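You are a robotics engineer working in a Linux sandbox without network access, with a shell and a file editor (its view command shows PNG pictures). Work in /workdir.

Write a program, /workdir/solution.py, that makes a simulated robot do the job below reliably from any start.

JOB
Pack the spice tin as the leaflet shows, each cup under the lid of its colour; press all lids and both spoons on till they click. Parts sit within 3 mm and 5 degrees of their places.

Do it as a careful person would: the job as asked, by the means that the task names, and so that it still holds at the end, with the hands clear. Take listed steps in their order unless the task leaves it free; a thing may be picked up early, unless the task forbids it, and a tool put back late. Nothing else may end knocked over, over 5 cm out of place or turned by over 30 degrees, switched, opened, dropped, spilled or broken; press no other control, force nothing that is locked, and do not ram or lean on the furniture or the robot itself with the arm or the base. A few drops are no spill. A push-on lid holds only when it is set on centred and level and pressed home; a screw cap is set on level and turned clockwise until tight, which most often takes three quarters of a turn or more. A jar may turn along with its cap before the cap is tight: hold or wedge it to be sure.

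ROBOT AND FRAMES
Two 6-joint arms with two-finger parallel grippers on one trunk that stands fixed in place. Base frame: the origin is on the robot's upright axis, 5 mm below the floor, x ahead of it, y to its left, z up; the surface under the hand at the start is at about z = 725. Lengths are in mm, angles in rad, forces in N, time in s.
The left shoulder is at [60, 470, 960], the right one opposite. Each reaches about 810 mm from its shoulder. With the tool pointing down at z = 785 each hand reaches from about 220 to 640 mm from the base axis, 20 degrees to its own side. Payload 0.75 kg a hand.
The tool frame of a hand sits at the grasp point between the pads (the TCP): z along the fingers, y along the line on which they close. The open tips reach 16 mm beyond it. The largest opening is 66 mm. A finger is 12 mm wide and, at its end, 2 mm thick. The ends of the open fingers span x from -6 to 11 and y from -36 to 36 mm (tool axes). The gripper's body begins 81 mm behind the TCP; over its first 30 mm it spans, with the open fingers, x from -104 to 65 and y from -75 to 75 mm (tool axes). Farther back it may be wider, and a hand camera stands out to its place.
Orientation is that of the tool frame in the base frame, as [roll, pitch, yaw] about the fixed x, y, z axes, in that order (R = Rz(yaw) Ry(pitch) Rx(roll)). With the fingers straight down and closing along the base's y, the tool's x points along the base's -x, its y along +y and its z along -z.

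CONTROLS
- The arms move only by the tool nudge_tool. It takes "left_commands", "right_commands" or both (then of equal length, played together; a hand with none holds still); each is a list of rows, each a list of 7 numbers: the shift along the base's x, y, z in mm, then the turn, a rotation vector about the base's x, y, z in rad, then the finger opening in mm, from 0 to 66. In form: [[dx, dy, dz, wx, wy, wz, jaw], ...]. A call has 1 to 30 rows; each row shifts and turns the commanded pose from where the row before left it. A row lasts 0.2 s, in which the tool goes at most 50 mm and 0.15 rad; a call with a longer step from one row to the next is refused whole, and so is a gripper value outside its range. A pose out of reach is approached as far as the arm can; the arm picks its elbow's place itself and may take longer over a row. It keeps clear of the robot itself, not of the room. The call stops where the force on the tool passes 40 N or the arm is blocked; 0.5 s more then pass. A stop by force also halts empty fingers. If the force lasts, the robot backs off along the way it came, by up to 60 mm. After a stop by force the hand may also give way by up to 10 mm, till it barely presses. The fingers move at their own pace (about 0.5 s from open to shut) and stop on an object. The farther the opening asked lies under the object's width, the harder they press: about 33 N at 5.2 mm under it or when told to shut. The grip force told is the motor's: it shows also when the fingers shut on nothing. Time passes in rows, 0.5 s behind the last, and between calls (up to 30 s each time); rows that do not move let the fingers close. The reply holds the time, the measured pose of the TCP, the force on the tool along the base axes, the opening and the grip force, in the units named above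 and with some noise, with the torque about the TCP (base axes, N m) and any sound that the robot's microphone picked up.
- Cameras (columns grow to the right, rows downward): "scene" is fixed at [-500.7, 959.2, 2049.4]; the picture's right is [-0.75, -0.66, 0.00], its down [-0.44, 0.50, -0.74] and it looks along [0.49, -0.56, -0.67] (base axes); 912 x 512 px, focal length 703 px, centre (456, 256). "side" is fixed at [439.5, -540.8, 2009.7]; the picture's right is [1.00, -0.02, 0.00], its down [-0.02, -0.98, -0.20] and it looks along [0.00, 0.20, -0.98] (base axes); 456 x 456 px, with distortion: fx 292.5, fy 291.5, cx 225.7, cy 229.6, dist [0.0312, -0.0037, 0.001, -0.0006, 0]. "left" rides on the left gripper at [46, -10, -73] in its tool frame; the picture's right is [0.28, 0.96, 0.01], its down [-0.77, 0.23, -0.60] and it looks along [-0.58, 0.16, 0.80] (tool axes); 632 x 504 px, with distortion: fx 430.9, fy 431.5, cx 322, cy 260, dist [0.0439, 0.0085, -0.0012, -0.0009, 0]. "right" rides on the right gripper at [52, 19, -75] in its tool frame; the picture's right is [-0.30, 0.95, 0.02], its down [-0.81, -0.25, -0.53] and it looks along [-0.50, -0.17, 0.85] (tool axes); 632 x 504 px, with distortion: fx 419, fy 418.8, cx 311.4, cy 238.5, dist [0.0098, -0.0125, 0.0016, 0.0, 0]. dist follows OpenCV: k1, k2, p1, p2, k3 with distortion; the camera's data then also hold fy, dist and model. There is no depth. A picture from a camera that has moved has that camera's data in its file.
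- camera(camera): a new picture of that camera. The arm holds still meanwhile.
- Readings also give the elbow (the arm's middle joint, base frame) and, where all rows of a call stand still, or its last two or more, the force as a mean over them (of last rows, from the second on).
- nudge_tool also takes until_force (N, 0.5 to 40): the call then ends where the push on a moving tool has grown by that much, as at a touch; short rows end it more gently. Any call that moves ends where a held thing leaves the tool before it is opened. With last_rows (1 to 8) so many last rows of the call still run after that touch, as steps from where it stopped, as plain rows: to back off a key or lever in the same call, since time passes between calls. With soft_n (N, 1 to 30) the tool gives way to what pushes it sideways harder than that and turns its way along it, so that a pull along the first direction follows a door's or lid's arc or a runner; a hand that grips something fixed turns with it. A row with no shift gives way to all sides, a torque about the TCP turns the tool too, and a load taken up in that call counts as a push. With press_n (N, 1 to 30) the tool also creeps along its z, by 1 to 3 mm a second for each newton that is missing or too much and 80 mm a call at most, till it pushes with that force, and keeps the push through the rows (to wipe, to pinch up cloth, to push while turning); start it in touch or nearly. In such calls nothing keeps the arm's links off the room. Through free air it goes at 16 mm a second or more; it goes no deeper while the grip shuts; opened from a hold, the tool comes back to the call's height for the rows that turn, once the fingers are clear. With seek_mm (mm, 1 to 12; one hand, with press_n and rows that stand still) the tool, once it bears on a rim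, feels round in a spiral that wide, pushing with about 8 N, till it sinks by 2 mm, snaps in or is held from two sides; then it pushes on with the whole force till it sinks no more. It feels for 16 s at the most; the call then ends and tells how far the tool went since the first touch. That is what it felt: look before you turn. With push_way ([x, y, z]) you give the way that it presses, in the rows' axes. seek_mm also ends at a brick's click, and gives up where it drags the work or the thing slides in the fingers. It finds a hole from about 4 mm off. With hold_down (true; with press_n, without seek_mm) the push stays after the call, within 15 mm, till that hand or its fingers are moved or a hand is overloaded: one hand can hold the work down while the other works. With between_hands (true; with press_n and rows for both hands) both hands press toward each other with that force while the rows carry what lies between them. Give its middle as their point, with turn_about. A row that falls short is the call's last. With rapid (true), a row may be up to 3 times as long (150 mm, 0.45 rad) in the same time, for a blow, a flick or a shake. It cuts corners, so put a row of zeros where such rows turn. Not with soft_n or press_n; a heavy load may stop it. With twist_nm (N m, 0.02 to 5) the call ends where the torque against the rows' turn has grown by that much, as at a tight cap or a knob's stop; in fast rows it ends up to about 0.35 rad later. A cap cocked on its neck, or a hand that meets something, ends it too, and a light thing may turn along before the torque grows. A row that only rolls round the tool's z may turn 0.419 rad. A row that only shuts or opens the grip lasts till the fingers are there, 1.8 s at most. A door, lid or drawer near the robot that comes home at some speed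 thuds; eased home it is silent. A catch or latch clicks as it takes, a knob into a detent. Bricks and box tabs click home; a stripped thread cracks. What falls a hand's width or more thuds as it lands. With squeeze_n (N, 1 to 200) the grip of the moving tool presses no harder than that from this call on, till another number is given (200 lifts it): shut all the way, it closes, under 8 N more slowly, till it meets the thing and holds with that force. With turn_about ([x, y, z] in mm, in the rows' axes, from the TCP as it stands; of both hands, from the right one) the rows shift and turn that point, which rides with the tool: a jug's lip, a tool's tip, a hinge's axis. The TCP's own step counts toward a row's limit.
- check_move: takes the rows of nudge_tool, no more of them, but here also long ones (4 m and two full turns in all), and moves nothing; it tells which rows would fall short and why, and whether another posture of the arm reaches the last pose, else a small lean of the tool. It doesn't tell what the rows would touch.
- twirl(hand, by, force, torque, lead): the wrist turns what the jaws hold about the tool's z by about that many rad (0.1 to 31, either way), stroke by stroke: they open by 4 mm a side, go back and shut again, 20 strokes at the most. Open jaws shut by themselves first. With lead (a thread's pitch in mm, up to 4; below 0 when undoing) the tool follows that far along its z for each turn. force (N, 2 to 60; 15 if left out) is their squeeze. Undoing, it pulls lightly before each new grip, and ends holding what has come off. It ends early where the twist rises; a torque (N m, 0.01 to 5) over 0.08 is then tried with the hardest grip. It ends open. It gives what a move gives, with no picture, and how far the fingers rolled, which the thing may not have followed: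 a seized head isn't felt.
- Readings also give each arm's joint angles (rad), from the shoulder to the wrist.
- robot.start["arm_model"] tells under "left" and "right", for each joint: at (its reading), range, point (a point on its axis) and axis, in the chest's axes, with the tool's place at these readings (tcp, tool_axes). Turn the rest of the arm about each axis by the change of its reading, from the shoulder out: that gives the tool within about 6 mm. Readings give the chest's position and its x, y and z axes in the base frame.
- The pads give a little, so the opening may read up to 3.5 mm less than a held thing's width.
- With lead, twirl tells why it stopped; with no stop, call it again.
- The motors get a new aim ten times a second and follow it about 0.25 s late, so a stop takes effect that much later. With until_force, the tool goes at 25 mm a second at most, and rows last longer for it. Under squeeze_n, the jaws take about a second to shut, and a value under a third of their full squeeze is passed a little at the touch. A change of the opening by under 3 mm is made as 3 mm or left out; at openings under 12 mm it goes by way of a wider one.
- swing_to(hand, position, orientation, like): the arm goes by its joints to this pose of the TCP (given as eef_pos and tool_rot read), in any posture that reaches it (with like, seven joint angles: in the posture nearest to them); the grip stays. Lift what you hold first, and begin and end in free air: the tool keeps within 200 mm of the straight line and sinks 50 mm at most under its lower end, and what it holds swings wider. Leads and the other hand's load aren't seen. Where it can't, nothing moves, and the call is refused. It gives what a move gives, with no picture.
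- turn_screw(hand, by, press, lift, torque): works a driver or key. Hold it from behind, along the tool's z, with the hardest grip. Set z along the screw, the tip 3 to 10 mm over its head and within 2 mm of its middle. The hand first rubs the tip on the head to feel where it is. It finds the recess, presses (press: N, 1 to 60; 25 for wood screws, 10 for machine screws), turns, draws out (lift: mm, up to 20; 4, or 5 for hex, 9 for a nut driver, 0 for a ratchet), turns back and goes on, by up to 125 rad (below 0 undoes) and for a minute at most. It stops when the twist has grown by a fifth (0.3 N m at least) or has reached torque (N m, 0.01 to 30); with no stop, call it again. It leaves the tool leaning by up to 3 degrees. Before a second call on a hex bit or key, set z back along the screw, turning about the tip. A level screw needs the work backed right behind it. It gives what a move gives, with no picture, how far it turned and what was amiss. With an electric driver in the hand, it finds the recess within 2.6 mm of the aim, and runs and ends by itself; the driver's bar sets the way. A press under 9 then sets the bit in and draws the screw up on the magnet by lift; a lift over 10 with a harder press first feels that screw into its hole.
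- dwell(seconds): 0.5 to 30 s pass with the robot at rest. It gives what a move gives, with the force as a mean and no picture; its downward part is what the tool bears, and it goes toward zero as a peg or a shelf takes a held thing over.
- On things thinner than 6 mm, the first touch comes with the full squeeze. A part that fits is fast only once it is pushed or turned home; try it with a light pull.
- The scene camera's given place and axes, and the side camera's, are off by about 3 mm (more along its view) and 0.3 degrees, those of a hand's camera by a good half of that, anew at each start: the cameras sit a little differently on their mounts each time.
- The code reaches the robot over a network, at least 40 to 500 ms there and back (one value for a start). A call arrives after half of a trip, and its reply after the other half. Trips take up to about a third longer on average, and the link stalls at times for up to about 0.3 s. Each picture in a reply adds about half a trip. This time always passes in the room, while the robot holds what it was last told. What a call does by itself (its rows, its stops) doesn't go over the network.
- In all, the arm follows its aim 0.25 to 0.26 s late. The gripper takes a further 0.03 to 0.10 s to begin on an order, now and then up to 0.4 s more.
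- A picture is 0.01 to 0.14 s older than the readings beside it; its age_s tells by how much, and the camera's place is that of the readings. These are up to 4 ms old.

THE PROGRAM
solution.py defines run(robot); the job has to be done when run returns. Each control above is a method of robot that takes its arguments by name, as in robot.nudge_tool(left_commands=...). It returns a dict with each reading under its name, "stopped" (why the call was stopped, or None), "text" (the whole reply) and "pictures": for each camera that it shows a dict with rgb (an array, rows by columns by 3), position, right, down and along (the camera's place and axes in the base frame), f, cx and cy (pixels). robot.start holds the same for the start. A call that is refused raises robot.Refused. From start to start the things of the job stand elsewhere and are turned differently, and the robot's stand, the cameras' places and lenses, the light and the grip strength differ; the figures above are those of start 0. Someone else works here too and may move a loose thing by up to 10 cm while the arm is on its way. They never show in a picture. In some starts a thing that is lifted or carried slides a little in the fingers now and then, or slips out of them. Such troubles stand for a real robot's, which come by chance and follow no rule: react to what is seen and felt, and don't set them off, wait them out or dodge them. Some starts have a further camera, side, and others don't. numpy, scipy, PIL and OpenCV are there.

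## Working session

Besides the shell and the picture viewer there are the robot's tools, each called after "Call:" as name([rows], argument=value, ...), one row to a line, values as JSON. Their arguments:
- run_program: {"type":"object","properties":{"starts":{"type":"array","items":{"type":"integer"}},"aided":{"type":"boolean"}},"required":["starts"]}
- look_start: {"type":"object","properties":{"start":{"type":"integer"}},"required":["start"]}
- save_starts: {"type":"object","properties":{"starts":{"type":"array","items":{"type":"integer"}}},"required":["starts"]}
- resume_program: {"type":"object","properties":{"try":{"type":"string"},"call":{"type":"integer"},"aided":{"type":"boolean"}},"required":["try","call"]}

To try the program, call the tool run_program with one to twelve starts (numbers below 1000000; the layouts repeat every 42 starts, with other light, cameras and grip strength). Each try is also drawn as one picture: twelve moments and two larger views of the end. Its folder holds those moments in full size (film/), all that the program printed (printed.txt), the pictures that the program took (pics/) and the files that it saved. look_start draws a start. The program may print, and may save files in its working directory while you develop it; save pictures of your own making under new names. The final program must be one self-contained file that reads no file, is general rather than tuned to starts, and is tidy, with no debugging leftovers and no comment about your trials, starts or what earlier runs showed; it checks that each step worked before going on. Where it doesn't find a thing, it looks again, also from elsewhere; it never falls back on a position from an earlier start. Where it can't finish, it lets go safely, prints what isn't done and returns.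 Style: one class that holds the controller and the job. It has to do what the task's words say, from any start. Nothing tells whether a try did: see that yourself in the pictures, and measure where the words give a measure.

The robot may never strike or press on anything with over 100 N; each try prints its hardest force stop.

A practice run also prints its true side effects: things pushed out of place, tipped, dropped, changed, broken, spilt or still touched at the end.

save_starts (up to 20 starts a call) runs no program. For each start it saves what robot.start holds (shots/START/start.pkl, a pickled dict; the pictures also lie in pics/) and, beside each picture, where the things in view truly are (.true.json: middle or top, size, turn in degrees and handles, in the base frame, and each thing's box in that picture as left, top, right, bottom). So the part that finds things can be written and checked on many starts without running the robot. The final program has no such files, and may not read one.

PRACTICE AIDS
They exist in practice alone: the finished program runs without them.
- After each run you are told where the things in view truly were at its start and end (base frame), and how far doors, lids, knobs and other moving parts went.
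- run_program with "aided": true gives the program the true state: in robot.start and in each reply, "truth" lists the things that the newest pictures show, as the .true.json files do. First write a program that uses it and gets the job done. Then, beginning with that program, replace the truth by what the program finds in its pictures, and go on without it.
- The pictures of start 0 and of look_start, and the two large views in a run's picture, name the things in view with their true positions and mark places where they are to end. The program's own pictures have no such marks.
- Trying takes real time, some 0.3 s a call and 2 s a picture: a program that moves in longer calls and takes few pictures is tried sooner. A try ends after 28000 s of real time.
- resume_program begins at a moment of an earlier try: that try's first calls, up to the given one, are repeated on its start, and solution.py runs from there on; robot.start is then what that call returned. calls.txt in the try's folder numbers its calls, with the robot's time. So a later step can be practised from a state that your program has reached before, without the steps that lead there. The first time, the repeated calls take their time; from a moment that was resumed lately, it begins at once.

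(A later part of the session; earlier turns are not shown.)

```bash
cd /workdir; cat src/d_vision* src/e_parts* src/g_control*
```

```text
# ---------------------------------------------------------------- outlines
# An outline has one row for each point of an edge: place, tangent, and the depth of the side below it.
# Where that side faces the camera, its lower edge is the one that stands out.

def ring(radius, height, side=0.0, x=0.0):
    angles = np.linspace(0, 2 * np.pi, int(14 * np.sqrt(radius)), endpoint=False)
    return np.c_[radius * way(angles) + [x, 0, height], way(angles + np.pi / 2), np.full(len(angles), side)]


def line(a, b, side=0.0, pitch=2.0):
    a, along = np.array(a, float), np.subtract(b, a)
    count = max(1, int(norm(along) / pitch))
    shares = (np.arange(count)[:, None] + 0.5) / count
    return np.c_[a + shares * along, np.tile(np.r_[along / norm(along), side], (count, 1))]


def box(x0, x1, y0, y1, height, side=0.0, pitch=2.0):
    corners = [(x0, y0, height), (x1, y0, height), (x1, y1, height), (x0, y1, height)]
    return np.vstack([line(corners[i - 1], corners[i], side, pitch) for i in range(4)])


def edge_profiles(view, outline, thing, reach, tin):
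    """Edge strength across a thing's outline, and how its points move with the thing's pose and size."""
    offsets, tangents = thing.size * outline[:, :3] @ thing.axes.T, outline[:, 3:6] @ thing.axes.T
    facing = (np.cross(tangents, thing.axes[:, 2]) * (view.C - thing.at - offsets)).sum(1) > 0
    offsets = offsets - np.outer(facing * outline[:, 6] * thing.size, thing.axes[:, 2])
    points = thing.at + offsets
    across = np.cross(points - view.C, tangents)
    across /= norm(across)[:, None]
    pixels = project(view, points)
    normal = (project(view, points + 0.1 * tangents) - pixels) @ [[0, 1], [-1, 0]]
    normal /= norm(normal)[:, None] + 1e-9
    across *= ((project(view, points + 0.1 * across) - pixels) * normal).sum(1, keepdims=True) / 0.1
    colours, seen = sample(view, pixels[:, None] + np.arange(-2 * reach, 2 * reach + 1)[:, None] / 2 * normal[:, None])
    strength = norm(cv2.filter2D(colours, -1, np.array([[-1, -2, -2, 0, 2, 2, 1]]) / 9)) * seen
    use = seen[:, 2 * reach]
    if tin is not None:
        rise = np.maximum(tin.at[2] + tin.kind.height * tin.size - points[:, 2:], 0) / (view.C[2] - points[:, 2:])
        use &= norm((points + rise * (view.C - points) - tin.at)[:, :2]) < BORE * tin.size - 0.5
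    slope = np.c_[across, np.cross(offsets, across), (across * offsets).sum(1)]
    return strength[use], slope[use]


def fit(views, thing, slack, outline=None, tin=None):
    """Moves a thing onto its edges in the views. slack: how far its place, turn and size may be off.

    Returns the share of its visible outline that lies on edges, and how many outlines' worth was visible.
    """
    outline = thing.kind.outline if outline is None else outline
    slack, state, random = np.array(slack, float), np.zeros(7), np.random.default_rng(0)
    at, axes, size, reach = thing.at, thing.axes, thing.size, 24
    steps = np.arange(-2 * reach, 2 * reach + 1) / 2
    for spread, blur in ((1.0, 2.0), (0.45, 1.2), (0.2, 0.7), (0, 1.5), (0, 1.0), (0, 0.7), (0, 0.6)):
        strength, slope = map(np.vstack, zip(*[edge_profiles(view, outline, thing, reach, tin) for view in views]))
        if len(slope) < 12:
            return 0.0, 0.0
        each, slope = np.arange(len(slope)), slope * slack
        stands_out = strength / (cv2.blur(strength, (19, 1)) + 2.0)
        if spread:
            tries = np.vstack([np.zeros(7), spread * random.normal(size=(1200, 7))])
            index = np.clip(2 * (tries @ slope.T + reach) + 0.5, 0, 4 * reach).astype(int)
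            score = cv2.GaussianBlur(stands_out, (0, 1), 2 * blur)[each, index].mean(1)
            state += tries[np.argmax(score - 0.004 * ((state + tries) ** 2).sum(1))]
        else:
            below, above = np.roll(strength, 1, 1), np.roll(strength, -1, 1)
            peaks = stands_out * (strength > below) * (strength >= above)
            best = np.argmax(peaks * np.exp(-0.5 * (steps / 1.5 / blur) ** 2), 1)
            miss = steps[best] + (0.25 * (above - below) / (np.abs(2 * strength - below - above) + 1e-6))[each, best]
            weight = np.minimum(peaks[each, best], 1.5) ** 2 / (1 + (miss / blur) ** 2) ** 2 / 2
            state += np.linalg.solve(slope.T * weight @ slope + np.eye(7), slope.T @ (weight * miss) - state)
        change = state * slack
        thing.at, thing.axes, thing.size = at + change[:3], turn(change[3:6]) @ axes, size * (1 + change[6])
    return np.mean((np.abs(miss) < 1) & (peaks[each, best] > 0.9)), len(slope) / len(outline)


def from_above(views, middle, half, step, heading=0.0):
    """Each view's colours and weights on a level grid whose columns run toward heading."""
    count = 2 * int(half / step) + 1
    span = step * np.c_[way(heading), way(heading + np.pi / 2)]
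    corner, cells = middle - span.sum(1) * (count // 2), np.arange(count, dtype=np.float32)
    for view in views:
        H, flags = view.K @ view.R.T @ np.c_[span, corner - view.C], cv2.WARP_INVERSE_MAP
        seen = cv2.warpPerspective(view.clear, H, (count, count), flags=flags | cv2.INTER_NEAREST)
        seen = cv2.erode(seen, np.ones((3, 3))) * (H[2, 0] * cells + H[2, 1] * cells[:, None] + H[2, 2] > 0)
        if seen.any():
            u, v, height = np.r_[(view.C - corner) @ span / step, view.C[2] - middle[2]].astype(np.float32)
            apart = (cells * step - u) ** 2 + (cells[:, None] * step - v) ** 2 + height ** 2
            yield (cv2.warpPerspective(view.rgb, H, (count, count), flags=flags | cv2.INTER_LINEAR),
                   seen * (height ** 2 / apart) ** 2 * 300 / height)


def edge_field(views, middle, half, step, heading=0.0):
    """Edges on a level grid, with their doubled angles as two layers; a third tells what is in sight."""
    total = np.zeros((2 * int(half / step) + 1,) * 2 + (3,), np.float32)
    for colours, weight in from_above(views, middle, half, step, heading):
        gx, gy = (cv2.Sobel(colours, -1, *order, scale=1 / 8) for order in ((1, 0), (0, 1)))
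        xx, yy, xy = (cv2.transform(a * b, np.ones((1, 3))) for a, b in ((gx, gx), (gy, gy), (gx, gy)))
        share = weight / (xx + yy + 0.5 * cv2.blur(xx + yy, (5, 5)) + 9)
        total += cv2.merge([(xx - yy) * share, 2 * xy * share, weight])
    return total / (total[..., 2:] + 0.02)


def scan(field, outline, step, headings=(0.0,)):
    """For each cell of a field, how well an outline fits there, and at which heading."""
    best, which, half = np.full(field.shape[:2], -1.0), np.zeros(field.shape[:2]), int(norm(outline[:, :2]).max() / step) + 2
    for heading in headings:
        kernel, angles = np.zeros((2 * half + 1, 2 * half + 1, 3), np.float32), 2 * (heading_of(outline[:, 3:]) + heading)
        column, row, _ = (outline[:, :3] @ turn(UP * heading).T / step + half).round().astype(int).T
        np.add.at(kernel, (row, column), np.c_[-np.cos(angles), -np.sin(angles), np.ones(len(angles))] / len(angles))
        a, b, seen = (cv2.filter2D(field[..., i], -1, kernel[..., i], borderType=cv2.BORDER_CONSTANT) for i in range(3))
        score = (a + b) / np.sqrt(np.maximum(seen, 0.3))
        which[score > best] = heading
        best = np.maximum(best, score)
    return best, which


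def detect(views, kind, size, middle, half, count=1):
    """The likeliest places for things of a kind that stand at the height of middle, best first."""
    step, top, found = kind.step, middle + UP * kind.mark[0, 2] * size, []
    score, heading = scan(edge_field(views, top, half + kind.radius, step), kind.mark * size, step, kind.headings)
    cells = (np.arange(len(score)) - len(score) // 2) * step
    score[np.hypot(cells, cells[:, None]) > half] = -1
    for _ in range(count):
        row, column = np.unravel_index(score.argmax(), score.shape)
        found.append(Record(kind=kind, size=size, at=middle + [cells[column], cells[row], 0],
                            axes=turn(UP * heading[row, column]), score=score[row, column]))
        score[np.hypot(cells - cells[column], cells[:, None] - cells[row]) < 1.35 * kind.radius] = -1
    return [thing for thing in found if thing.score > 0.1]


def fit_tray(views, tray):
    """Sets each side of a tray where its rim shows."""
    half = tray.kind.half * tray.size
    field = edge_field(views, tray.at + UP * tray.kind.height, half.max() + 40, 2.0, heading_of(tray.axes[:, 0]))[..., 0]
    cells, sides = (np.arange(len(field)) - len(field) // 2) * 2.0, []
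    for lines, (across, along) in ((field, half), (-field.T, half[::-1])):
        rims = np.convolve(lines[np.abs(cells) < along - 30].mean(0), np.hanning(7) / 3, "same")
        sides.append([cells[np.argmax(rims - ((cells - side * (across - 6)) / 70) ** 2)] for side in (-1, 1)])
    tray.at, tray.half = tray.at + tray.axes[:, :2] @ np.mean(sides, 1), np.ptp(sides, 1) / 2 + 4


def work_area(views, middle, trays):
    """The sides of the part of the table that reaches from the trays to its front edge."""
    corners = np.array([tray.at + tray.axes[:, :2] @ (tray.half * side) for tray in trays for side in product((-1, 1), repeat=2)])
    field, best, front = edge_field(views, middle, 420, 2.0), 0.3, corners
    for heading in np.pi + np.arange(-0.5, 0.5, 0.005):
        depths = np.minimum(((corners - middle) @ way(heading)).max() + np.arange(6, 100, 1.5), 320)
        spots = depths[:, None, None] * way(heading) + np.arange(-260, 261, 4)[:, None] * way(heading + np.pi / 2)
        columns, rows, _ = (spots / 2 + len(field) // 2).round().astype(int).T
        scores = field[rows, columns, :2].mean(0) @ way(2 * heading)[:2]
        if scores.max() > best:
            best = scores.max()
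            front = corners + np.outer(depths[scores.argmax()] - (corners - middle) @ way(heading), way(heading))
    return ConvexHull(np.vstack([corners, front])[:, :2]).equations


def nearest_views(views, thing, count=10):
    """The views that show most of a thing from closest by."""
    spots = thing.at + thing.size * thing.kind.mark[None, ::4, :3] @ thing.axes.T
    return sorted(views, key=lambda view: -sample(view, project(view, spots))[1].mean() ** 2 / norm(view.C - thing.at))[:count]


def colour_of(views, thing):
    """Logarithm of a thing's colour, from the views that look most steeply at it."""
    spots = thing.at + thing.size * thing.kind.patch[:, :3] @ thing.axes.T
    steep = sorted(views, key=lambda view: (thing.at[2] - view.C[2]) / norm(thing.at - view.C))
    colours = np.vstack([colour[seen] for colour, seen in (sample(view, project(view, spots[None])) for view in steep)])
    return np.log(np.median(colours[:3 * len(spots)], 0) + 15) if len(colours) else np.zeros(3)


def sort_by_colour(things, colours):
    """For each of the given colours, the thing that has it, whatever the light."""
    seen, chosen = np.array([thing.colour for thing in things]), np.arange(len(colours))
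    for _ in range(2):
        apart = norm(colours[:, None] - colours.mean(0) - seen + seen[chosen].mean(0))
        chosen = linear_sum_assignment(apart ** 2 - [thing.score for thing in things])[1]
    return [things[i] for i in chosen]


# ---------------------------------------------------------------- the parts at their usual size

def kind_of(radius, height, mark, outline=None, step=1.0, headings=(0.0,), **more):
    """mark: the level edges that are searched for; outline: all edges that are fitted."""
    return Record(radius=radius, height=height, mark=mark, outline=mark if outline is None else outline,
                  step=step, headings=headings, **more)


def grip_of(x, height, ahead, width, room):
    """Where the fingertips hold, how far they go ahead as they lean, their opening there and what frees them."""
    return Record(x=x, height=height, ahead=ahead, width=width, room=room)


def drum(radius, foot, top, x=0.0):
    """The corners of an upright cylinder."""
    return np.vstack([ring(radius, z, x=x)[:, :3] for z in (foot, top)])


# patch: where the colour is read; solids: upright cylinders as x, radius and top; opaque: convex pieces;
# entry: how far a part sinks into its place; hook: x, radius and height at which shut fingers can draw it along.
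# Packed cups leave no room for fingers, so they are held inside the rim.
BORE = 83.2
RING = 55.3  # from the tin's middle to that of an outer cup
CLIP = 49.6  # from the glass lid's middle to that of a clip
CLIPS = np.vstack([box(-6.7, 6.7, y - 1.4, y + 1.4, 18.4, 4.0)
                   for y in (-CLIP - 5.85, -CLIP + 5.85, CLIP - 5.85, CLIP + 5.85)])
FRAME = [np.array([radius * way(angle + step) + UP * z for radius in (73, 92) for step in (0, np.pi / 12) for z in (8, 14)])
         for angle in np.arange(24) * np.pi / 12]
HANDLE = np.vstack([line((-35, -3.85, 10), (8, -3.85, 10), 9.2), line((8, 3.85, 10), (-35, 3.85, 10), 9.2),
                    line((-36, 3.3, 10), (-36, -3.3, 10), 9.2, 1.0)])
TIN = kind_of(86.5, 58.0, ring(85.8, 57.2), np.vstack([ring(85.8, 57.2), ring(BORE, 57.2)]), 2.0,
              patch=ring(30.0, 3.0), solids=[(0, 86.5, 58.0)], hook=(0, 66, 48))
CUP = kind_of(26.8, 36.0, ring(24.1, 36.0), np.vstack([ring(24.1, 36.0), ring(26.8, 36.0)]),
              patch=ring(9.0, 27.0), solids=[(0, 26.8, 36.0)], opaque=[drum(26.8, 0, 36)],
              entry=36.0, grip=grip_of(0, 31, 14, 39, -13))
LID = kind_of(26.5, 19.0, ring(26.5, 7.0), np.vstack([ring(26.45, 7.3, 1.0), ring(6.3, 18.4)]),
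              patch=ring(20.0, 7.3), solids=[(0, 26.5, 7.3), (0, 6.5, 19.0)], opaque=[drum(26.5, 0, 7.3)],
              entry=4.0, grip=grip_of(0, 11, 4, 13, 14))
GLASS = kind_of(91.0, 35.0, np.vstack([ring(73.0, 14.0), ring(88.2, 14.0)]),
                np.vstack([ring(73.0, 14.0), ring(88.2, 14.0), ring(11.8, 33.7, 19.5), CLIPS]), 2.0,
                patch=ring(80.0, 14.0), solids=[(0, 91.0, 14.0), (0, 12.0, 35.0)], opaque=FRAME + [drum(12, 14, 35)],
                entry=10.0, grip=grip_of(0, 21, 6, 24, 14))
GLASS_CLIPS = kind_of(60.0, 18.4, CLIPS, headings=np.arange(0, np.pi, 0.025))
SPOON = kind_of(36.0, 10.5, np.vstack([HANDLE, ring(11.9, 10.5, x=24), ring(9.8, 10.5, x=24)]),
                headings=np.arange(0, 2 * np.pi, 0.04), patch=line((-33, 0, 10), (10, 0, 10)),
                solids=[(24, 12.0, 10.5)] + [(x, 4.5, 10.0) for x in range(-32, 12, 6)],
                opaque=[drum(12, 0, 10.5, 24), np.vstack([HANDLE[:, :3], HANDLE[:, :3] * [1, 1, 0]])],
                entry=4.5, grip=grip_of(-14, 4, 2, 8, 12), hook=(24, 0, 6.5))
CUP_TRAY = kind_of(170.0, 14.0, np.vstack([box(-d, d, -d - 10, d + 10, 14.0, pitch=4.0) for d in (108, 112)]),
                   step=4.0, headings=np.arange(-0.7, 0.7, 0.025), half=np.array([116.0, 126.0]))
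LID_TRAY = kind_of(240.0, 14.0, np.vstack([box(-d, d, -d - 94, d + 94, 14.0, pitch=4.0) for d in (108, 112)]),
                   step=4.0, headings=np.arange(-0.7, 0.7, 0.02), half=np.array([115.0, 209.0]))

# The leaflet's order: the middle, then counter-clockwise from under a clip.
COLOURS = ("white", "yellow", "black", "red", "green", "orange", "brown")
CUP.colours = np.log(15.0 + np.array([(222, 217, 203), (209, 144, 14), (66, 51, 42), (158, 43, 27),
                                      (123, 141, 72), (174, 82, 30), (125, 93, 53)]))
LID.colours = np.log(15.0 + np.array([(219, 216, 199), (216, 183, 51), (74, 72, 66), (174, 68, 48),
                                      (85, 143, 82), (215, 122, 49), (141, 104, 70)]))
TRAY_FLOOR = 4.0
TIN_FLOOR = 4.0
LID_SEAT = 31.3  # a closed lid's foot above its cup's
GLASS_SEAT = 48.0  # the closed glass lid's foot above the tin's
SPOON_SEAT = 14.0  # a clipped spoon's foot above the glass lid's
HEADINGS = np.array([turn(UP * angle) for angle in np.arange(24) * np.pi / 12])
LEANS = np.array([tool_axes(0, lean) for lean in np.arange(-0.42, 0.85, 0.06)])


class Trouble(Exception):
    """A step did not work out."""


class Packer:
    """Moves the arms, keeps track of the parts and packs the tin."""

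    def __init__(self, robot):
        self.robot = robot
        self.arms = self.right, self.left = [arm_of(robot.start, hand) for hand in HANDS]
        self.views, self.parts, self.trays, self.clicks = [], [], [], 0
        self.heading = 0.0  # from the tin's middle to the first cup of the ring
        self.read(robot.start)

    # ------------------------------------------------------------ the controller

    def read(self, reply):
        for arm in self.arms:
            arm.q, arm.width = joints_of(arm, reply), reply[arm.hand + "_gripper_width"]
            arm.p, arm.axes, arm.J = forward(arm, arm.q + arm.errors[:6])
            arm.force = np.array(reply[arm.hand + "_ft_force"])
        self.listen(reply)

    def listen(self, reply):
        self.clicks += any(sound in str(reply.get("heard")) for sound in ("snap", "click"))
        return reply

    def send(self, arm, aims):
        """Leads the commanded pose through the given joint angles."""
        rows, (p, R, _) = [], forward(arm, arm.aim)
        for aim in aims:
            at, axes, _ = forward(arm, aim)
            step = np.r_[at - p, turn_of(axes @ R.T)]
            parts = 1 + int(max(norm(step[:3]) / 49, norm(step[3:]) / 0.145))
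            rows += [(step / parts).tolist() + [float(arm.jaw)]] * parts
            p, R = at, axes
        arm.aim, arm.parked = aims[-1], False
        for first in range(0, len(rows), 30):
            reply = self.robot.nudge_tool(**{arm.hand + "_commands": rows[first:first + 30]})
            self.read(reply)
            if reply["stopped"]:
                arm.aim, arm.sense = arm.q, np.zeros(6)
                raise Trouble(f"the {arm.hand} arm was stopped: {reply['stopped']}")

    def follow(self, arm, path, rest=1):
        """Moves along joint angles, leading each joint by what its friction holds it back."""
        aims, q = [], arm.q
        spare = arm.aim - q - lead(arm, q, arm.sense)
        for goal in path:
            arm.sense = np.clip(arm.sense + (goal - q) / 0.0008, -1, 1)
            spare = spare * np.exp(-np.abs(goal - q) / 0.25)
            aims.append(goal + lead(arm, goal, arm.sense) + spare)
            q = goal
        self.send(arm, aims + aims[-1:] * rest)

    def move(self, arm, *legs, rest=1):
        """Goes in straight lines through legs of place, axes and millimetres a row."""
        path, q = [], arm.q + arm.errors[:6]
        for place, axes, pace in legs:
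            p, R, _ = forward(arm, q)
            goal = inverse(arm, place, axes, q if norm(place - p) + 200 * norm(turn_of(axes @ R.T)) < 120
                           else posture(arm, place, axes))
            count = 1 + int(max(norm(place - p), 300 * np.abs(goal - q)[3:].max()) / pace)
            for share in np.arange(1, count) / count:
                tilt = turn(share * np.cross(R[:, 2], axes[:, 2])) @ R
                path.append(inverse(arm, p + share * (place - p), tilt, q + share * (goal - q), any_heading=True))
            path.append(goal)
            q = goal
        self.follow(arm, [q - arm.errors[:6] for q in path], rest)
        if norm(arm.p - place) > 30:
            raise Trouble(f"the {arm.hand} arm fell short")

    def set_jaws(self, arm, opening):
        rows = 2 + int(abs(opening - arm.width) / 25)
        arm.jaw = min(opening, OPEN)
        self.send(arm, [arm.aim] * rows)

    def guide(self, arm, point, goal, axes, tolerance, tries=4):
        """Brings a point that rides with the tool down to a goal, correcting what the soft joints leave."""
        for _ in range(tries):
            at = arm.p + arm.axes @ point
            if norm((at - goal)[:2]) < tolerance and at[2] < goal[2] + 1.2:
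                break
            R = axes if norm(turn_of(axes @ arm.axes.T)) > 0.012 else arm.axes
            target = np.r_[goal[:2], np.clip(at[2] - 0.5, goal[2] - 2, goal[2])]
            self.move(arm, (target - R @ point, R, np.clip(norm(target - at) / 4, 3, 12)))
        return arm.p + arm.axes @ point - goal

    def rise(self, arm, height):
        """Lifts the tool, slowly and straight at first."""
        self.move(arm, (arm.p + UP * 12, arm.axes, 4),
                  (in_reach(arm, arm.p + UP * height, arm.axes, REACH), arm.axes, 20))

    def travel(self, arm, place, axes):
        """Goes to a pose over the top of the work, with the other arm out of the way."""
        self.park(self.arms[arm is self.right])
        level, pace = HIGH if arm.parked else self.table + 150, 32 if arm.load else 45
        legs = [(in_reach(arm, p * [1, 1, 0] + UP * level, R), R, pace)
                for p, R in ((arm.p, arm.axes), (place, axes)) if p[2] < level - 10]
        self.move(arm, *legs, (in_reach(arm, place, axes), axes, pace))

    def park(self, arm):
        if not arm.parked:
            heading, lean = 0.45 * arm.side, lean_for(arm, 0.0)
            self.move(arm, (in_reach(arm, arm.p * [1, 1, 0] + UP * HIGH, arm.axes), arm.axes, 45),
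                      (arm.shoulder * [1, 1, 0] + 300 * way(heading) + UP * HIGH, tool_axes(heading, lean), 45))
            arm.parked = True

    def synchronise(self, arm):
        """Sets the commanded pose, which cannot be read, to a known one."""
        aim = arm.q + lead(arm, arm.q, arm.sense)
        p, R, _ = forward(arm, aim)
        try:
            self.read(self.robot.swing_to(hand=arm.hand, position=p.tolist(), like=np.insert(aim, 2, 0).tolist(),
                                          orientation=Rotation.from_matrix(R).as_euler("xyz").tolist()))
            arm.aim = aim
        except self.robot.Refused:
            pass
```

```bash
cd /workdir; cat src/h_see* src/i_plan*
```

```text
    # ------------------------------------------------------------ seeing

    def look(self, arm):
        view = view_of(self.listen(self.robot.camera(camera=arm.hand))["pictures"][arm.hand], arm)
        hide_fingers(view, 8)
        return view

    def sweep(self, arm, gazes):
        """Takes a picture for each spot, height, swing and lean."""
        views, arm.jaw = [], arm.jaw if arm.load else OPEN
        for spot, height, swing, lean in gazes:
            self.attempt(self.travel, arm, *gaze(arm, np.r_[spot[:2], self.table], height, swing, lean))
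            views.append(self.look(arm))
        return views

    def floor(self, place):
        """The height of the table or the tray at a place."""
        return self.table + TRAY_FLOOR * any(self.outside(tray, place) < 0 for tray in self.trays)

    @staticmethod
    def outside(tray, places):
        return (np.abs((places - tray.at) @ tray.axes)[..., :2] - tray.half).max(-1)

    def search(self, views, kind, middle, half, count, rough=False):
        """Things of a kind that stand at about the height of middle, with their edges fitted."""
        found = detect(views, kind, self.size, middle, half, count)
        for thing in found:
            near = nearest_views(views, thing)
            if kind is GLASS:
                thing.axes = (detect(near, GLASS_CLIPS, self.size, thing.at, 3) + [thing])[0].axes
            slack = [1.5, 1.5, 2.5 if rough else 1, 0, 0, 0.02, 0.012 if rough else 0.002]
            thing.support, thing.seen = fit(near, thing, slack, tin=self.tin if self.in_tin(thing) else None)
            thing.colour, thing.packed = colour_of(near, thing), False
        return [thing for thing in found if thing.support + thing.score > 0.9 and thing.seen > 0.25]

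    def in_tin(self, thing):
        return thing.kind in (CUP, LID) and norm((thing.at - self.tin.at)[:2]) < BORE * self.size

    def find_tin_and_trays(self, side):
        """Looks over the whole table from high up."""
        for arm in self.arms:
            self.views += self.sweep(arm, [((x, -arm.side * y), HIGH, side * swing, lean) for x, y, swing, lean in (
                (400, 470, -0.6, -0.3), (560, 450, 0.5, -0.1), (560, 270, -0.8, 0.0), (380, 280, 0.9, -0.3),
                (370, 80, -0.5, -0.2), (540, 60, 0.4, 0.1), (450, -120, -0.3, 0.15))])
        calibrate(self.arms, self.views)
        tins = [tin for z in range(696, 745, 8) for size in np.arange(0.9, 1.11, 0.025)
                for tin in detect(self.views, TIN, size, np.array([450.0, -70.0, z]), 320)]
        self.tin = max(tins, key=lambda tin: tin.score, default=None)
        if not tins or self.tin.score < 0.4:
            raise Trouble("the tin was not found")
        fit(nearest_views(self.views, self.tin), self.tin, [2, 2, 4, 0, 0, 0, 0.02], TIN.mark)
        self.table, self.size = self.tin.at[2], self.tin.size
        self.trays = (detect(self.views, CUP_TRAY, 1.0, self.tin.at + [0, -250, 0], 200)
                      + detect(self.views, LID_TRAY, self.size, self.tin.at + [0, 330, 0], 220))
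        if len(self.trays) < 2:
            raise Trouble("the trays were not found")

    def find_parts(self, side):
        """Looks at the work from closer by, calibrates the arms on it and names the parts."""
        tin, cups, lids = self.tin.at, self.trays[0].at, self.trays[1].at + 90 * self.trays[1].axes[:, 1]
        for arm, own, other in ((self.left, lids, tin), (self.right, cups, (tin + lids) / 2)):
            self.views += self.sweep(arm, [(spot, self.table + height, side * swing, lean) for spot, height, swing, lean in (
                (other, 230, 0.3, 0.45), (tin, 150, -0.2, 0.5), (tin, 190, 0.8, 0.1), ((tin + own) / 2, 170, -1.1, 0.0),
                ((tin + own) / 2, 200, 1.3, -0.25), (own, 150, 0.0, 0.3), (own, 170, -0.7, -0.25), (own, 200, 0.7, -0.1))])
        points = calibrate(self.arms, self.views)
        fit(nearest_views(self.views, self.tin), self.tin, [3, 3, 3, 0, 0, 0, 0.01], TIN.mark)
        self.table = self.tin.at[2]
        cups, lids, glass, spoons = [
            self.search(self.views, kind, np.r_[self.trays[kind is not CUP].at[:2], self.table + TRAY_FLOOR], half, count, True)
            for kind, half, count in ((CUP, 260, 9), (LID, 330, 9), (GLASS, 240, 1), (SPOON, 330, 2))]
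        if min(len(cups), len(lids)) < 7 or len(glass + spoons) < 3:
            raise Trouble(f"only {len(cups)} cups, {len(lids + glass)} lids and {len(spoons)} spoons were found")
        self.cups, self.lids = sort_by_colour(cups, CUP.colours), sort_by_colour(lids, LID.colours)
        self.glass, self.spoons = glass[0], spoons
        self.parts = self.cups + self.lids + glass + spoons
        self.size = np.median([thing.size for thing in self.cups + self.lids + glass * 7])
        names = [f"{colour} {what}" for what in ("cup", "lid") for colour in COLOURS]
        for thing, name in zip(self.parts + [self.tin], names + ["glass lid", "first spoon", "second spoon", "tin"]):
            thing.name, thing.size, thing.packed = name, self.size, thing is self.tin
            near = nearest_views(self.views, thing)
            fit(near, thing, [0.7, 0.7, 0.7, 0, 0, 0.005, 0])
            thing.colour = colour_of(near, thing)
        self.table = self.tin.at[2]
        for tray in self.trays:
            tray.at[2] = self.table
            fit_tray(self.views, tray)
        self.area = work_area(self.views, self.tin.at, self.trays)
        apart = np.min([self.outside(tray, points) for tray in self.trays] + [norm((points - tin)[:, :2]) - 100], 0)
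        tall = points[:, 2] > self.table + np.where(apart > 0, 15, 80)
        self.clutter = cKDTree(points[tall & (points[:, 2] < HIGH - 50)])

    def survey(self):
        self.table = 720.0
        for arm in self.arms:
            self.park(arm)
            self.synchronise(arm)
        for step in (self.find_tin_and_trays, self.find_parts):
            try:
                step(1)
            except Trouble:
                step(-0.6)

    def nearest_arm(self, place):
        return min(self.arms, key=lambda arm: norm(place - arm.shoulder))

    def sightings(self, views, thing, middle, half):
        """Whatever looks like a thing within half of middle, but for the parts that are known to be there."""
        return [found for found in self.search(views, thing.kind, middle, half, 1 + min(int(half / 15), 9))
                if all(norm(other.at - found.at) > 20 for other in self.parts
                       if other is not thing and other.kind is thing.kind)]

    @staticmethod
    def adopt(thing, found):
        flip = thing.kind is GLASS and found.axes[:, 0] @ thing.axes[:, 0] < 0
        thing.at, thing.axes = found.at, found.axes @ turn(UP * np.pi * flip)

    def locate(self, views, thing):
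        """Sets a thing where the views show it, close to where it is thought to be. True if it is there."""
        for found in self.sightings(views, thing, thing.at, 12):
            self.adopt(thing, found)
            return True
        return False

    def seek(self, thing):
        """Looks for a thing that is not where it was: near by at first, then all over the work."""
        before, views = thing.at, []
        levels = [before[2]] if thing.packed else [self.table + 3, self.goals(thing)[0].at[2] + 3]
        for spot in [before, self.tin.at] + [tray.at for tray in self.trays]:
            views += self.sweep(self.nearest_arm(spot), [(spot, self.table + 260, swing, 0.1) for swing in (-0.7, 0.7)])
            found = [sighting for level in levels for sighting in self.sightings(views, thing, np.r_[spot[:2], level], 220)]
            merits = [sighting.score + sighting.support - 0.6 * np.std(sighting.colour - thing.colour) for sighting in found]
            if max(merits, default=0) > 1.0:
                self.adopt(thing, found[np.argmax(merits)])
                for other in self.parts + [self.tin]:
                    if thing.packed and other.packed and other is not thing:
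                        other.at = other.at + thing.at - before
                return
        raise Trouble(f"the {thing.name} was not found")

    def see_load(self, arm):
        """Measures how the load sits in the fingers. Returns the view, with the load masked out, and if it was seen."""
        view, thing = self.look(arm), arm.load
        if not holds(arm):
            raise Trouble(f"the {thing.name} slipped from the fingers")
        for slack in (1.0, 2.5, 5.0):
            thing.at, thing.axes = view.p + view.axes @ arm.hold, view.axes @ arm.hold_axes
            if fit([view], thing, slack * np.array([1.5, 1.5, 1.5, 0.025, 0.025, 0.015, 0]))[0] > 0.55:
                arm.hold, arm.hold_axes = view.axes.T @ (thing.at - view.p), view.axes.T @ thing.axes
                for piece in thing.kind.opaque:
                    hide(view, thing.at + thing.size * piece @ thing.axes.T, 4)
                return view, True
        return view, False

    # ------------------------------------------------------------ planning

    def clearance(self, points, ignore):
        """How far each point is from the tin, the parts, the table and the robot's own stand."""
        def beside(across, above):
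            return np.hypot(np.maximum(across, 0), np.maximum(above, 0)) + np.minimum(np.maximum(across, above), 0)

        z, middle = points[..., 2], points.reshape(-1, 3).mean(0)
        wall = np.abs(norm(points[..., :2] - self.tin.at[:2]) - (BORE + TIN.radius) / 2 * self.size) - 1.6
        gap = np.minimum(beside(wall, z - self.tin.at[2] - TIN.height * self.size), z - self.table + 1)
        gap = np.minimum(gap, beside(points[..., 0] - STAND[0], np.abs(z - STAND[1]) - STAND[2]))
        for thing in self.parts:
            if thing is not ignore and norm((thing.at - middle)[:2]) < thing.kind.radius + 100:
                for x, radius, top in self.size * np.array(thing.kind.solids):
                    at = thing.at + x * thing.axes[:, 0]
                    gap = np.minimum(gap, beside(norm(points[..., :2] - at[:2]) - radius, z - at[2] - top))
        return gap

    def pose_costs(self, arm, tips, axes, opening, ignore):
        """How awkward it is to have the fingertips at these places with these axes."""
        p = tips - axes @ TIP
        wrist = p - arm.tool_length * axes[..., 2] - arm.shoulder
        far = np.maximum(norm(wrist), norm(wrist + UP * 35))
        swing = np.abs(wrap(heading_of(axes[..., 1]) - np.pi / 2 - heading_of(wrist)))
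        lean = np.arccos(-np.clip(axes[..., 2, 2], -1, 1))
        bend, rise = np.arccos(np.minimum(norm(wrist) / arm.span, 1)), np.arcsin(wrist[..., 2] / norm(wrist))
        pitch = np.arctan2(-axes[..., 2, 2], (axes[..., 2] * way(heading_of(wrist))).sum(-1)) - bend + rise
        cost = (4 * lean ** 2 + 300 * np.maximum(lean - 0.5, 0) ** 2 + 0.15 * swing ** 2
                + (np.maximum(far - 545, 0) / 22) ** 2 + 30 * np.maximum(0.35 - pitch, 0))
        fine = (far < REACH) & (swing < 2.6) & (np.pi / 2 - bend - rise - arm.straight < arm.limits[1, 1] - 0.03)
        if fine.any():
            points = p[fine][:, None] + hand_points(opening) @ axes[fine].transpose(0, 2, 1)
            gap = np.minimum(self.clearance(points, ignore).min(1),
                             np.maximum(self.clutter.query(points[:, -45:], distance_upper_bound=50)[0].min(1) / 6, 1))
            cost[fine] += 0.35 * np.maximum(4.5 - gap, 0) ** 2 + 20 * np.maximum(-gap, 0)
        return np.where(fine, cost, np.inf)

    def grip_point(self, kind, site, axes):
        """Where the fingertips hold a thing at a site."""
        grip = kind.grip
        return site.at + self.size * (grip.x * site.axes[:, 0] + grip.height * UP + grip.ahead * axes[..., 2] * [1, 1, 0])

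    def grip_costs(self, arm, thing, site):
        """The grips on a thing at a site, by heading and lean: their axes and costs."""
        axes = turn(UP * heading_of(site.axes[:, 0])) @ HEADINGS[::12 if thing.kind is SPOON else 1, None] @ LEANS
        opening = thing.kind.grip.width * self.size + max(thing.kind.grip.room, 0)
        return axes, self.pose_costs(arm, self.grip_point(thing.kind, site, axes), axes, opening, thing)

    @staticmethod
    def best_carry(arm, thing, site, taking, leaving):
        """The cheapest way to take a thing by one of some grips and to leave it at a site by the same."""
        total = taking[1][:, None] + leaving[1]
        if thing.kind in (GLASS, SPOON):
            total[~np.eye(len(total), dtype=bool)] = np.inf
        take, leave, lean = np.unravel_index(total.argmin(), total.shape)
        return Record(cost=total.min(), arm=arm, site=site, take=taking[0][take, lean], leave=leaving[0][leave, lean])

    def free_spots(self, radius, ignore):
        """Level places on the table or a tray with nothing within radius."""
        spots = np.mgrid[200:720:5, -600:600:5, self.table:self.table + 1].reshape(3, -1).T
        rims = np.min([self.outside(tray, spots) for tray in self.trays], 0)
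        spots[:, 2] += TRAY_FLOOR * (rims < 0)
        free = (spots[:, :2] @ self.area[:, :2].T + self.area[:, 2]).max(1) < -12 - 0.8 * radius
        free &= np.abs(rims + 6) > radius + 6
        for thing in self.parts + [self.tin]:
            if thing is not ignore and not (thing.packed and ignore is self.tin):
                for x, reach, _ in self.size * np.array(thing.kind.solids):
                    free &= norm((spots - thing.at - x * thing.axes[:, 0])[:, :2]) > radius + reach
        return spots[free]

    def resting_sites(self, thing, arms):
        """A few free sites for a thing that are handy for the given arms."""
        spots, sites = self.free_spots(thing.kind.radius * self.size + 6, thing), []
        for _ in range(3):
            if len(spots):
                far = np.max([norm((spots - arm.shoulder)[:, :2]) for arm in arms], 0)
                spot = spots[np.argmin(np.maximum(far, 520) + 0.05 * norm(spots - thing.at))]
                spots = spots[norm(spots - spot) > 35]
                for heading in np.arange(0, 2 * np.pi, np.pi / 12 if thing.kind in (GLASS, SPOON) else 7):
                    sites.append(Record(at=spot, axes=turn(UP * heading), packed=False))
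        return sites

    def plan(self, thing, goals):
        """The next carry that brings a thing to one of its goals, straight or by way of a resting site."""
        taking = {arm.hand: self.grip_costs(arm, thing, thing) for arm in self.arms}
        leaving = {arm.hand: [self.grip_costs(arm, thing, goal) for goal in goals] for arm in self.arms}
        carries = [self.best_carry(arm, thing, goal, taking[arm.hand], grips)
                   for arm in self.arms for goal, grips in zip(goals, leaving[arm.hand])]
        for first, second in product(self.arms, repeat=2):
            least = taking[first.hand][1].min() + min(grips[1].min() for grips in leaving[second.hand]) + DETOUR
            if least < min(carry.cost for carry in carries):
                for site in self.resting_sites(thing, (first, second)):
                    carry = self.best_carry(first, thing, site, taking[first.hand], self.grip_costs(first, thing, site))
                    onward = self.grip_costs(second, thing, site)
                    carry.cost += DETOUR + min(self.best_carry(second, thing, None, onward, grips).cost
                                               for grips in leaving[second.hand])
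                    carries.append(carry)
        return min(carries, key=lambda carry: carry.cost)

    def place_for_tin(self):
        """Where the tin is handiest for both arms, or where it stands if that is nearly as good."""
        def strain(distance):
            return (np.maximum(distance - 600, 0) / 30) ** 2 + (np.maximum(distance - 680, 0) / 8) ** 2

        def distances(places):
            return [norm((places - arm.shoulder)[..., :2]) for arm in self.arms]

        spots = self.free_spots(TIN.radius * self.size + 3, self.tin)
        spots = spots[(norm(spots - self.tin.at) < SHIFT) & (spots[:, 0] > 300) & (spots[:, 2] == self.table)]
        spots, rests = np.vstack([self.tin.at, spots]), self.free_spots(CUP.radius * self.size + 6, self.tin)
        rests = rests[np.argsort(np.max(distances(rests), 0))[:600]]
        covered = norm(spots[:, None] - rests) < (TIN.radius + CUP.radius) * self.size + 10
        relay = DETOUR + np.where(covered, np.inf, sum(map(strain, distances(rests)))).min(1)
        right, left = distances(spots)
        costs = 2 * np.minimum(strain(left), strain(np.maximum(right, distances(self.glass.at)[0] - 20)))
        for (own, other), ahead in product(((right, left), (left, right)), (0, 50)):
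            costs += np.minimum(strain(own + ahead), strain(other + ahead) + relay)
        costs[0] -= 10 if self.tops() else 1.5
        return spots[np.argmin(costs + 0.03 * norm(spots - self.tin.at))]

    def choose_heading(self):
        """Turns the ring of cups so that the spoons will lie along an arm, whichever way is handiest."""
        parts, self.parts, choices = self.parts, self.spoons, []
        for arm, side, spoons in product(self.arms, (-1, 1), (self.spoons, self.spoons[::-1])):
            self.heading = bearing(arm, self.tin.at) + side * np.pi / 2
            clips = self.clips(self.goals(self.glass)[0])
            cost = sum(min(self.plan(spoon, [clip]).cost, HOPELESS + self.handiest(spoon, clip)[0])
                       for spoon, clip in zip(spoons, clips))
            choices.append((cost, self.heading, spoons))
        self.parts, (_, self.heading, self.spoons) = parts, min(choices, key=lambda choice: choice[0])

    def handiest(self, thing, site):
        """The cost, the arm and the axes of the best grip on a thing at a site."""
        grips = [(arm, *self.grip_costs(arm, thing, site)) for arm in self.arms]
        arm, axes, costs = min(grips, key=lambda grip: grip[2].min())
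        return costs.min(), arm, axes.reshape(-1, 3, 3)[costs.argmin()]
```

```bash
cd /workdir; cat src/j_skills* src/k_job*
```

```text
    # ------------------------------------------------------------ the places in the tin

    def slot(self, index):
        """Where the foot of a cup belongs."""
        outward = way(self.heading + (index - 1) * np.pi / 3) * (index > 0)
        return self.tin.at + self.size * (UP * TIN_FLOOR + RING * outward)

    def gap_for(self, cup):
        """The spot near a cup's slot where it best passes its neighbours and the wall."""
        slot = self.slot(self.cups.index(cup))
        spots = slot + np.mgrid[-4:4.1:0.2, -4:4.1:0.2, 0:1].reshape(3, -1).T
        room = [(BORE - CUP.radius) * self.size - norm((spots - self.tin.at)[:, :2])]
        room += [norm((spots - other.at)[:, :2]) - 2 * CUP.radius * self.size for other in self.cups if other.packed]
        return spots[np.argmin((np.maximum(1.5 - np.array(room), 0) ** 2).sum(0) + 0.3 * norm(spots - slot) ** 2)]

    def clips(self, glass):
        """The sites of the two spoons on the glass lid."""
        axes = glass.axes @ turn(UP * np.pi * (glass.axes[:, 1] @ way(self.heading) > 0))
        return [Record(at=glass.at + self.size * axes @ [0, y, SPOON_SEAT], axes=axes, packed=True) for y in (-CLIP, CLIP)]

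    def base_of(self, thing):
        """What a part is set on."""
        return self.cups[self.lids.index(thing)] if thing.kind is LID else self.glass if thing.kind is SPOON else self.tin

    def goals(self, thing):
        """The sites at which a part counts as packed."""
        if thing.kind is SPOON:
            return [self.clips(self.glass)[self.spoons.index(thing)]]
        if thing.kind is GLASS:
            return [Record(at=self.tin.at + UP * GLASS_SEAT * self.size, axes=turn(UP * (self.heading + angle)), packed=True)
                    for angle in (-np.pi / 2, np.pi / 2)]
        at = self.gap_for(thing) if thing.kind is CUP else self.base_of(thing).at + UP * LID_SEAT * self.size
        return [Record(at=at, axes=np.eye(3), packed=True)]

    def tops(self):
        """What shows of each packed cup: its lid, or else the cup."""
        return [lid if lid.packed else cup for cup, lid in zip(self.cups, self.lids) if cup.packed]

    def see_tin(self, views):
        """Sets the tin and what is packed where close views show them. Returns the things that were found."""
        before = {thing: thing.at for thing in self.parts + [self.tin] if thing.packed}
        shown = [self.glass] if self.glass.packed else [self.tin] + self.tops()
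        found = [thing for thing in shown if self.locate(views, thing)]
        if not found:
            return found
        shift = np.median([thing.at - before[thing] for thing in found], 0)
        for thing in before.keys() - found:
            thing.at = thing.at + shift
        for cup, lid in zip(self.cups, self.lids):
            if lid.packed:
                cup.at = lid.at - UP * LID_SEAT * self.size
        turns = [wrap(heading_of(cup.at - self.tin.at) - heading_of(self.slot(i) - self.tin.at))
                 for i, cup in enumerate(self.cups) if i and cup.packed]
        self.heading += np.mean(turns or 0)
        return found

    # ------------------------------------------------------------ handling the parts

    def inspect(self, arm, thing, tips, axes):
        """Finds a thing from a short way back along the fingers."""
        arm.jaw = OPEN
        self.travel(arm, tips - axes @ [-5, 0, 60 + thing.kind.radius], axes)
        self.synchronise(arm)
        views = [self.look(arm)]
        if not (thing in self.see_tin(views) if thing.packed else self.locate(views, thing)):
            before = thing.at
            self.seek(self.tin if thing.packed else thing)
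            if norm(thing.at - before) > 5:
                raise Trouble(f"the {thing.name} was moved")

    def reach_for(self, arm, thing, tips, axes, opening):
        """Brings the fingertips straight down to a place on a thing."""
        above = np.r_[tips[:2], thing.at[2] + thing.kind.height * self.size + 5]
        arm.jaw = opening
        self.move(arm, (in_reach(arm, above + UP * 25 - axes @ TIP, axes, REACH), axes, 20),
                  (above + UP * 8 - axes @ TIP, axes, 8))
        self.guide(arm, TIP, above, axes, 1.5)
        if self.guide(arm, TIP, tips, axes, 1.0)[2] > 2:
            raise Trouble(f"the fingers did not get down to the {thing.name}")

    def drag(self, thing, goal):
        """Hooks the shut fingers inside a thing's rim and draws it along."""
        x, radius, height = self.size * np.array(thing.kind.hook)
        onward = way(heading_of(goal - thing.at))
        hook = x * thing.axes[:, 0] + radius * onward + UP * height
        arm = self.nearest_arm(thing.at + hook)
        poses = (HEADINGS[:, None] @ LEANS).reshape(-1, 3, 3)
        axes = poses[self.pose_costs(arm, thing.at + hook, poses, 0, thing).argmin()]
        self.inspect(arm, thing, thing.at + UP * height, axes)
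        self.reach_for(arm, thing, thing.at + hook, axes, 0)
        shift = (goal - thing.at) * [1, 1, 0]
        self.move(arm, (arm.p + shift + 0.14 * radius * onward, axes, 4))
        thing.at = thing.at + shift
        self.move(arm, (arm.p - 0.07 * radius * onward + UP * 3, axes, 3), (arm.p + UP * 40, axes, 10))
        self.seek(thing)

    def grasp(self, arm, thing, axes):
        kind, expected = thing.kind, thing.axes
        self.inspect(arm, thing, self.grip_point(kind, thing, axes) + axes @ [20, 0, -15] * (kind is SPOON), axes)
        if kind in (GLASS, SPOON):
            change = heading_of((thing.axes @ expected.T)[:, 0])
            if abs(change) > 0.15:
                raise Trouble(f"the {thing.name} has turned")
            axes = turn(UP * change) @ axes
        width = kind.grip.width * self.size
        self.reach_for(arm, thing, self.grip_point(kind, thing, axes), axes, width + kind.grip.room)
        self.set_jaws(arm, max(width - 9 * np.sign(kind.grip.room), 0))
        arm.load = thing
        arm.hold, arm.hold_axes = arm.axes.T @ (thing.at - arm.p) * [1, 0, 1], axes.T @ thing.axes
        if not holds(arm) or abs(arm.width - width) > 5 + 0.2 * width:
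            self.release(arm, thing)
            raise Trouble(f"the fingers missed the {thing.name}")

    def hold_pose(self, arm, site, axes):
        """The tool's axes, near the given ones, at which its load stands as at the site."""
        level = site.axes @ arm.hold_axes.T
        if arm.load.kind in (CUP, LID):
            level = turn(UP * (heading_of(axes[:, 1]) - heading_of(level[:, 1]))) @ level
        return level

    def vantage(self, arm, view, site, place, axes):
        """The tool place near the given one from which a site shows best past the load in the view."""
        base = self.base_of(arm.load)
        edge = base.at + base.size * base.kind.outline[:, :3] @ base.axes.T
        edge = edge[norm((edge - site.at)[:, :2]) < (55 if base is self.glass else np.inf)]
        places = place + np.mgrid[-70:71:10, -70:71:10, 0:1].reshape(3, -1).T
        seen = sample(view, project(view, (edge - places[:, None]) @ axes @ view.axes.T + view.p))[1].mean(1)
        costs = self.pose_costs(arm, places + axes @ TIP, np.tile(axes, (len(places), 1, 1)), arm.width, arm.load)
        return places[np.argmax(np.minimum(seen, 0.85) - 0.002 * norm(places - place) - np.minimum(costs, 500) / 20)]

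    def bring(self, carry):
        """Carries the load over its site. Returns the site as a close look shows it, and the tool's axes for it."""
        arm, site, thing = carry.arm, carry.site, carry.arm.load
        self.rise(arm, 55)
        height = max(self.tin.at[2] + TIN.height * self.size + (50 if thing.kind is SPOON else 22), site.at[2] + 45)
        place = np.r_[site.at[:2], height] - carry.leave @ arm.hold
        if site.packed:
            place = self.vantage(arm, self.see_load(arm)[0], site, place, carry.leave)
        self.travel(arm, place, carry.leave)
        view, seen = self.see_load(arm)
        if site.packed:
            if not seen:
                raise Trouble(f"the {thing.name} sits askew in the fingers")
            found = self.see_tin([view])
            if self.base_of(thing) not in found and len(found) < 2:
                before = self.tin.at
                self.seek(self.glass if self.glass.packed else self.tin)
                site.at = site.at + self.tin.at - before
                raise Trouble("the tin was moved")
            site = min(self.goals(thing), key=lambda goal: norm(goal.at - site.at) + np.abs(goal.axes - site.axes).sum())
        axes = self.hold_pose(arm, site, carry.leave)
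        if stretch(arm, site.at - axes @ arm.hold, axes) > REACH + 3:
            raise Trouble(f"the {thing.name} cannot be set down as it is held")
        inward = (self.tin.at - site.at) * [0.06, 0.06, 0] * site.packed
        self.move(arm, (in_reach(arm, np.r_[site.at[:2], height - 8] + inward - axes @ arm.hold, axes, REACH), axes, 15))
        self.guide(arm, arm.hold, site.at + inward / 2 + UP * (thing.kind.entry * self.size + 14), axes, 2.0)
        return site, axes

    def lower(self, arm, site, axes):
        """Lines the load up just over its site and lets it down."""
        entry = arm.load.kind.entry * self.size * site.packed
        self.guide(arm, arm.hold, site.at + UP * (entry + 5), axes, 0.6 if site.packed else 3, 7)
        if entry > 15:
            if self.guide(arm, arm.hold, site.at + UP * (entry - 7), axes, 3, 1)[2] > 4.5:
                raise Trouble(f"the {arm.load.name} caught on its neighbours")
            self.guide(arm, arm.hold, site.at + UP * 7, axes, 1.5)
        self.guide(arm, arm.hold, site.at + UP, axes, 3, 1)

    def press(self, arm, goal, clicks):
        """Bears down harder and harder on the load, keeping it over the goal, till it has clicked."""
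        slack = arm.aim - arm.q
        for _ in range(16):
            if self.clicks > clicks or arm.force[2] > 30:
                break
            lever, J = arm.axes @ arm.hold, arm.J.copy()
            J[:3] += np.cross(J[3:].T, lever).T
            aside = np.linalg.solve(J, np.r_[0.7 * (goal - arm.p - lever)[:2], 0, 0, 0, 0])
            self.send(arm, [arm.aim + aside - 3 * J[2] / STIFFNESS] * 2)
        self.send(arm, [arm.q + slack] * 2)

    def settle(self, arm, goal):
        """Takes the weight of the load and eases it to the goal."""
        axes = arm.axes
        goal = np.r_[goal[:2], min((arm.p + axes @ arm.hold)[2], goal[2] + 1) + 1]
        self.move(arm, (arm.p + UP * 3, axes, 2))
        self.guide(arm, arm.hold, goal, axes, 0.6, 6)

    def release(self, arm, site):
        thing, arm.load = arm.load, None
        thing.at, thing.axes, thing.packed = np.r_[(arm.p + arm.axes @ arm.hold)[:2], site.at[2]], site.axes, site.packed
        self.set_jaws(arm, thing.kind.grip.width * self.size + thing.kind.grip.room)
        self.rise(arm, 40)

    def put(self, carry):
        arm, thing = carry.arm, carry.arm.load
        site, axes = self.bring(carry)
        clicks = self.clicks
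        if not site.packed:
            self.lower(arm, site, axes)
            self.guide(arm, arm.hold, site.at - UP, axes, 3, 2)
        elif thing.kind is CUP:
            self.lower(arm, site, axes)
            self.see_tin([self.see_load(arm)[0]])
            self.guide(arm, arm.hold, self.slot(self.cups.index(thing)), axes, 0.6, 6)
        else:
            if self.attempt(self.lower, arm, site, axes):
                self.attempt(self.press, arm, site.at, clicks)
            if self.clicks == clicks:
                raise Trouble(f"the {thing.name} did not click")
            if thing.kind is LID:
                self.attempt(self.settle, arm, self.slot(self.lids.index(thing)) + UP * LID_SEAT * self.size)
        self.release(arm, site)

    # ------------------------------------------------------------ the job

    def attempt(self, step, *values):
        """Runs a step. False if it met with trouble."""
        try:
            step(*values)
        except Trouble as trouble:
            self.trouble = trouble
            return False
        return True

    def draw_tin_near(self):
        for _ in range(3):
            place = self.place_for_tin()
            if self.glass.packed or norm(place - self.tin.at) < 8:
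                return
            self.attempt(self.drag, self.tin, place)

    def set_aside(self, arm):
        """Puts the load down on a free spot."""
        thing, lean = arm.load, np.argmax(LEANS[:, 2] @ arm.hold_axes[:, 2])
        carries = []
        for site in self.resting_sites(thing, [arm]):
            grips = [values[:, lean:lean + 1] for values in self.grip_costs(arm, thing, site)]
            carries.append(self.best_carry(arm, thing, site, grips, grips))
        for carry in sorted(carries, key=lambda carry: carry.cost)[:3]:
            if holds(arm):
                self.attempt(self.put, carry)

    def transfer(self, thing):
        """Brings a part to its place, or a stage nearer to it."""
        self.draw_tin_near()
        carry = self.plan(thing, self.goals(thing))
        if carry.cost > HOPELESS:
            if thing.kind is SPOON:
                self.drag(thing, thing.at + 70 * way(heading_of(self.trays[1].at - thing.at) / 2))
            raise Trouble(f"the {thing.name} cannot be reached")
        arm = carry.arm
        self.grasp(arm, thing, carry.take)
        for _ in range(3):
            if holds(arm):
                self.attempt(self.put, carry)
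        if holds(arm):
            self.set_aside(arm)
        if arm.load:
            thing.at, arm.load = np.r_[(arm.p + arm.axes @ arm.hold)[:2], self.table + TRAY_FLOOR], None
            self.attempt(self.rise, arm, 40)
            self.seek(thing)

    def pack(self, things):
        for thing in things:
            for _ in range(9):
                if not thing.packed:
                    self.attempt(self.transfer, thing)
            if not thing.packed:
                raise self.trouble

    def review(self):
        """Looks the tin over from two sides. Returns the views."""
        for _ in range(2):
            arm = self.nearest_arm(self.tin.at)
            views = self.sweep(arm, [(self.tin.at, self.table + 175, swing, 0.25) for swing in (-0.4, 0.4)])
            if self.see_tin(views):
                break
            self.seek(self.glass if self.glass.packed else self.tin)
        return views

    def straighten(self, thing, goal):
        _, arm, axes = self.handiest(thing, thing)
        self.grasp(arm, thing, axes)
        self.attempt(self.settle, arm, np.r_[self.slot(goal)[:2], thing.at[2]])
        self.release(arm, thing)

    def tidy(self):
        """Eases cups that stand off their places back to them."""
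        for _ in range(5):
            self.review()
            misses = [norm((cup.at - self.slot(i))[:2]) for i, cup in enumerate(self.cups)]
            if max(misses) < 1.7:
                return
            self.attempt(self.straighten, self.tops()[np.argmax(misses)], np.argmax(misses))

    def check_spoons(self):
        views = self.review()
        for spoon in self.spoons:
            clip = min(self.clips(self.glass), key=lambda clip: norm(clip.at - spoon.at))
            spoon.packed = self.locate(views, spoon) and norm(spoon.at - clip.at) < 3

    def run(self):
        try:
            self.survey()
            self.draw_tin_near()
            self.choose_heading()
            for things in (self.cups, self.lids):
                self.pack(things)
                self.tidy()
            self.pack([self.glass] + self.spoons)
            self.check_spoons()
            self.pack(self.spoons)
        except Trouble as trouble:
            left = ", ".join(thing.name for thing in self.parts if not thing.packed)
            print(f"Stopped because {trouble}. Not packed: {left or 'all parts'}.")
        for arm in sorted(self.arms, key=lambda arm: arm.parked):
            self.attempt(self.park, arm)


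def run(robot):
    Packer(robot).run()
```

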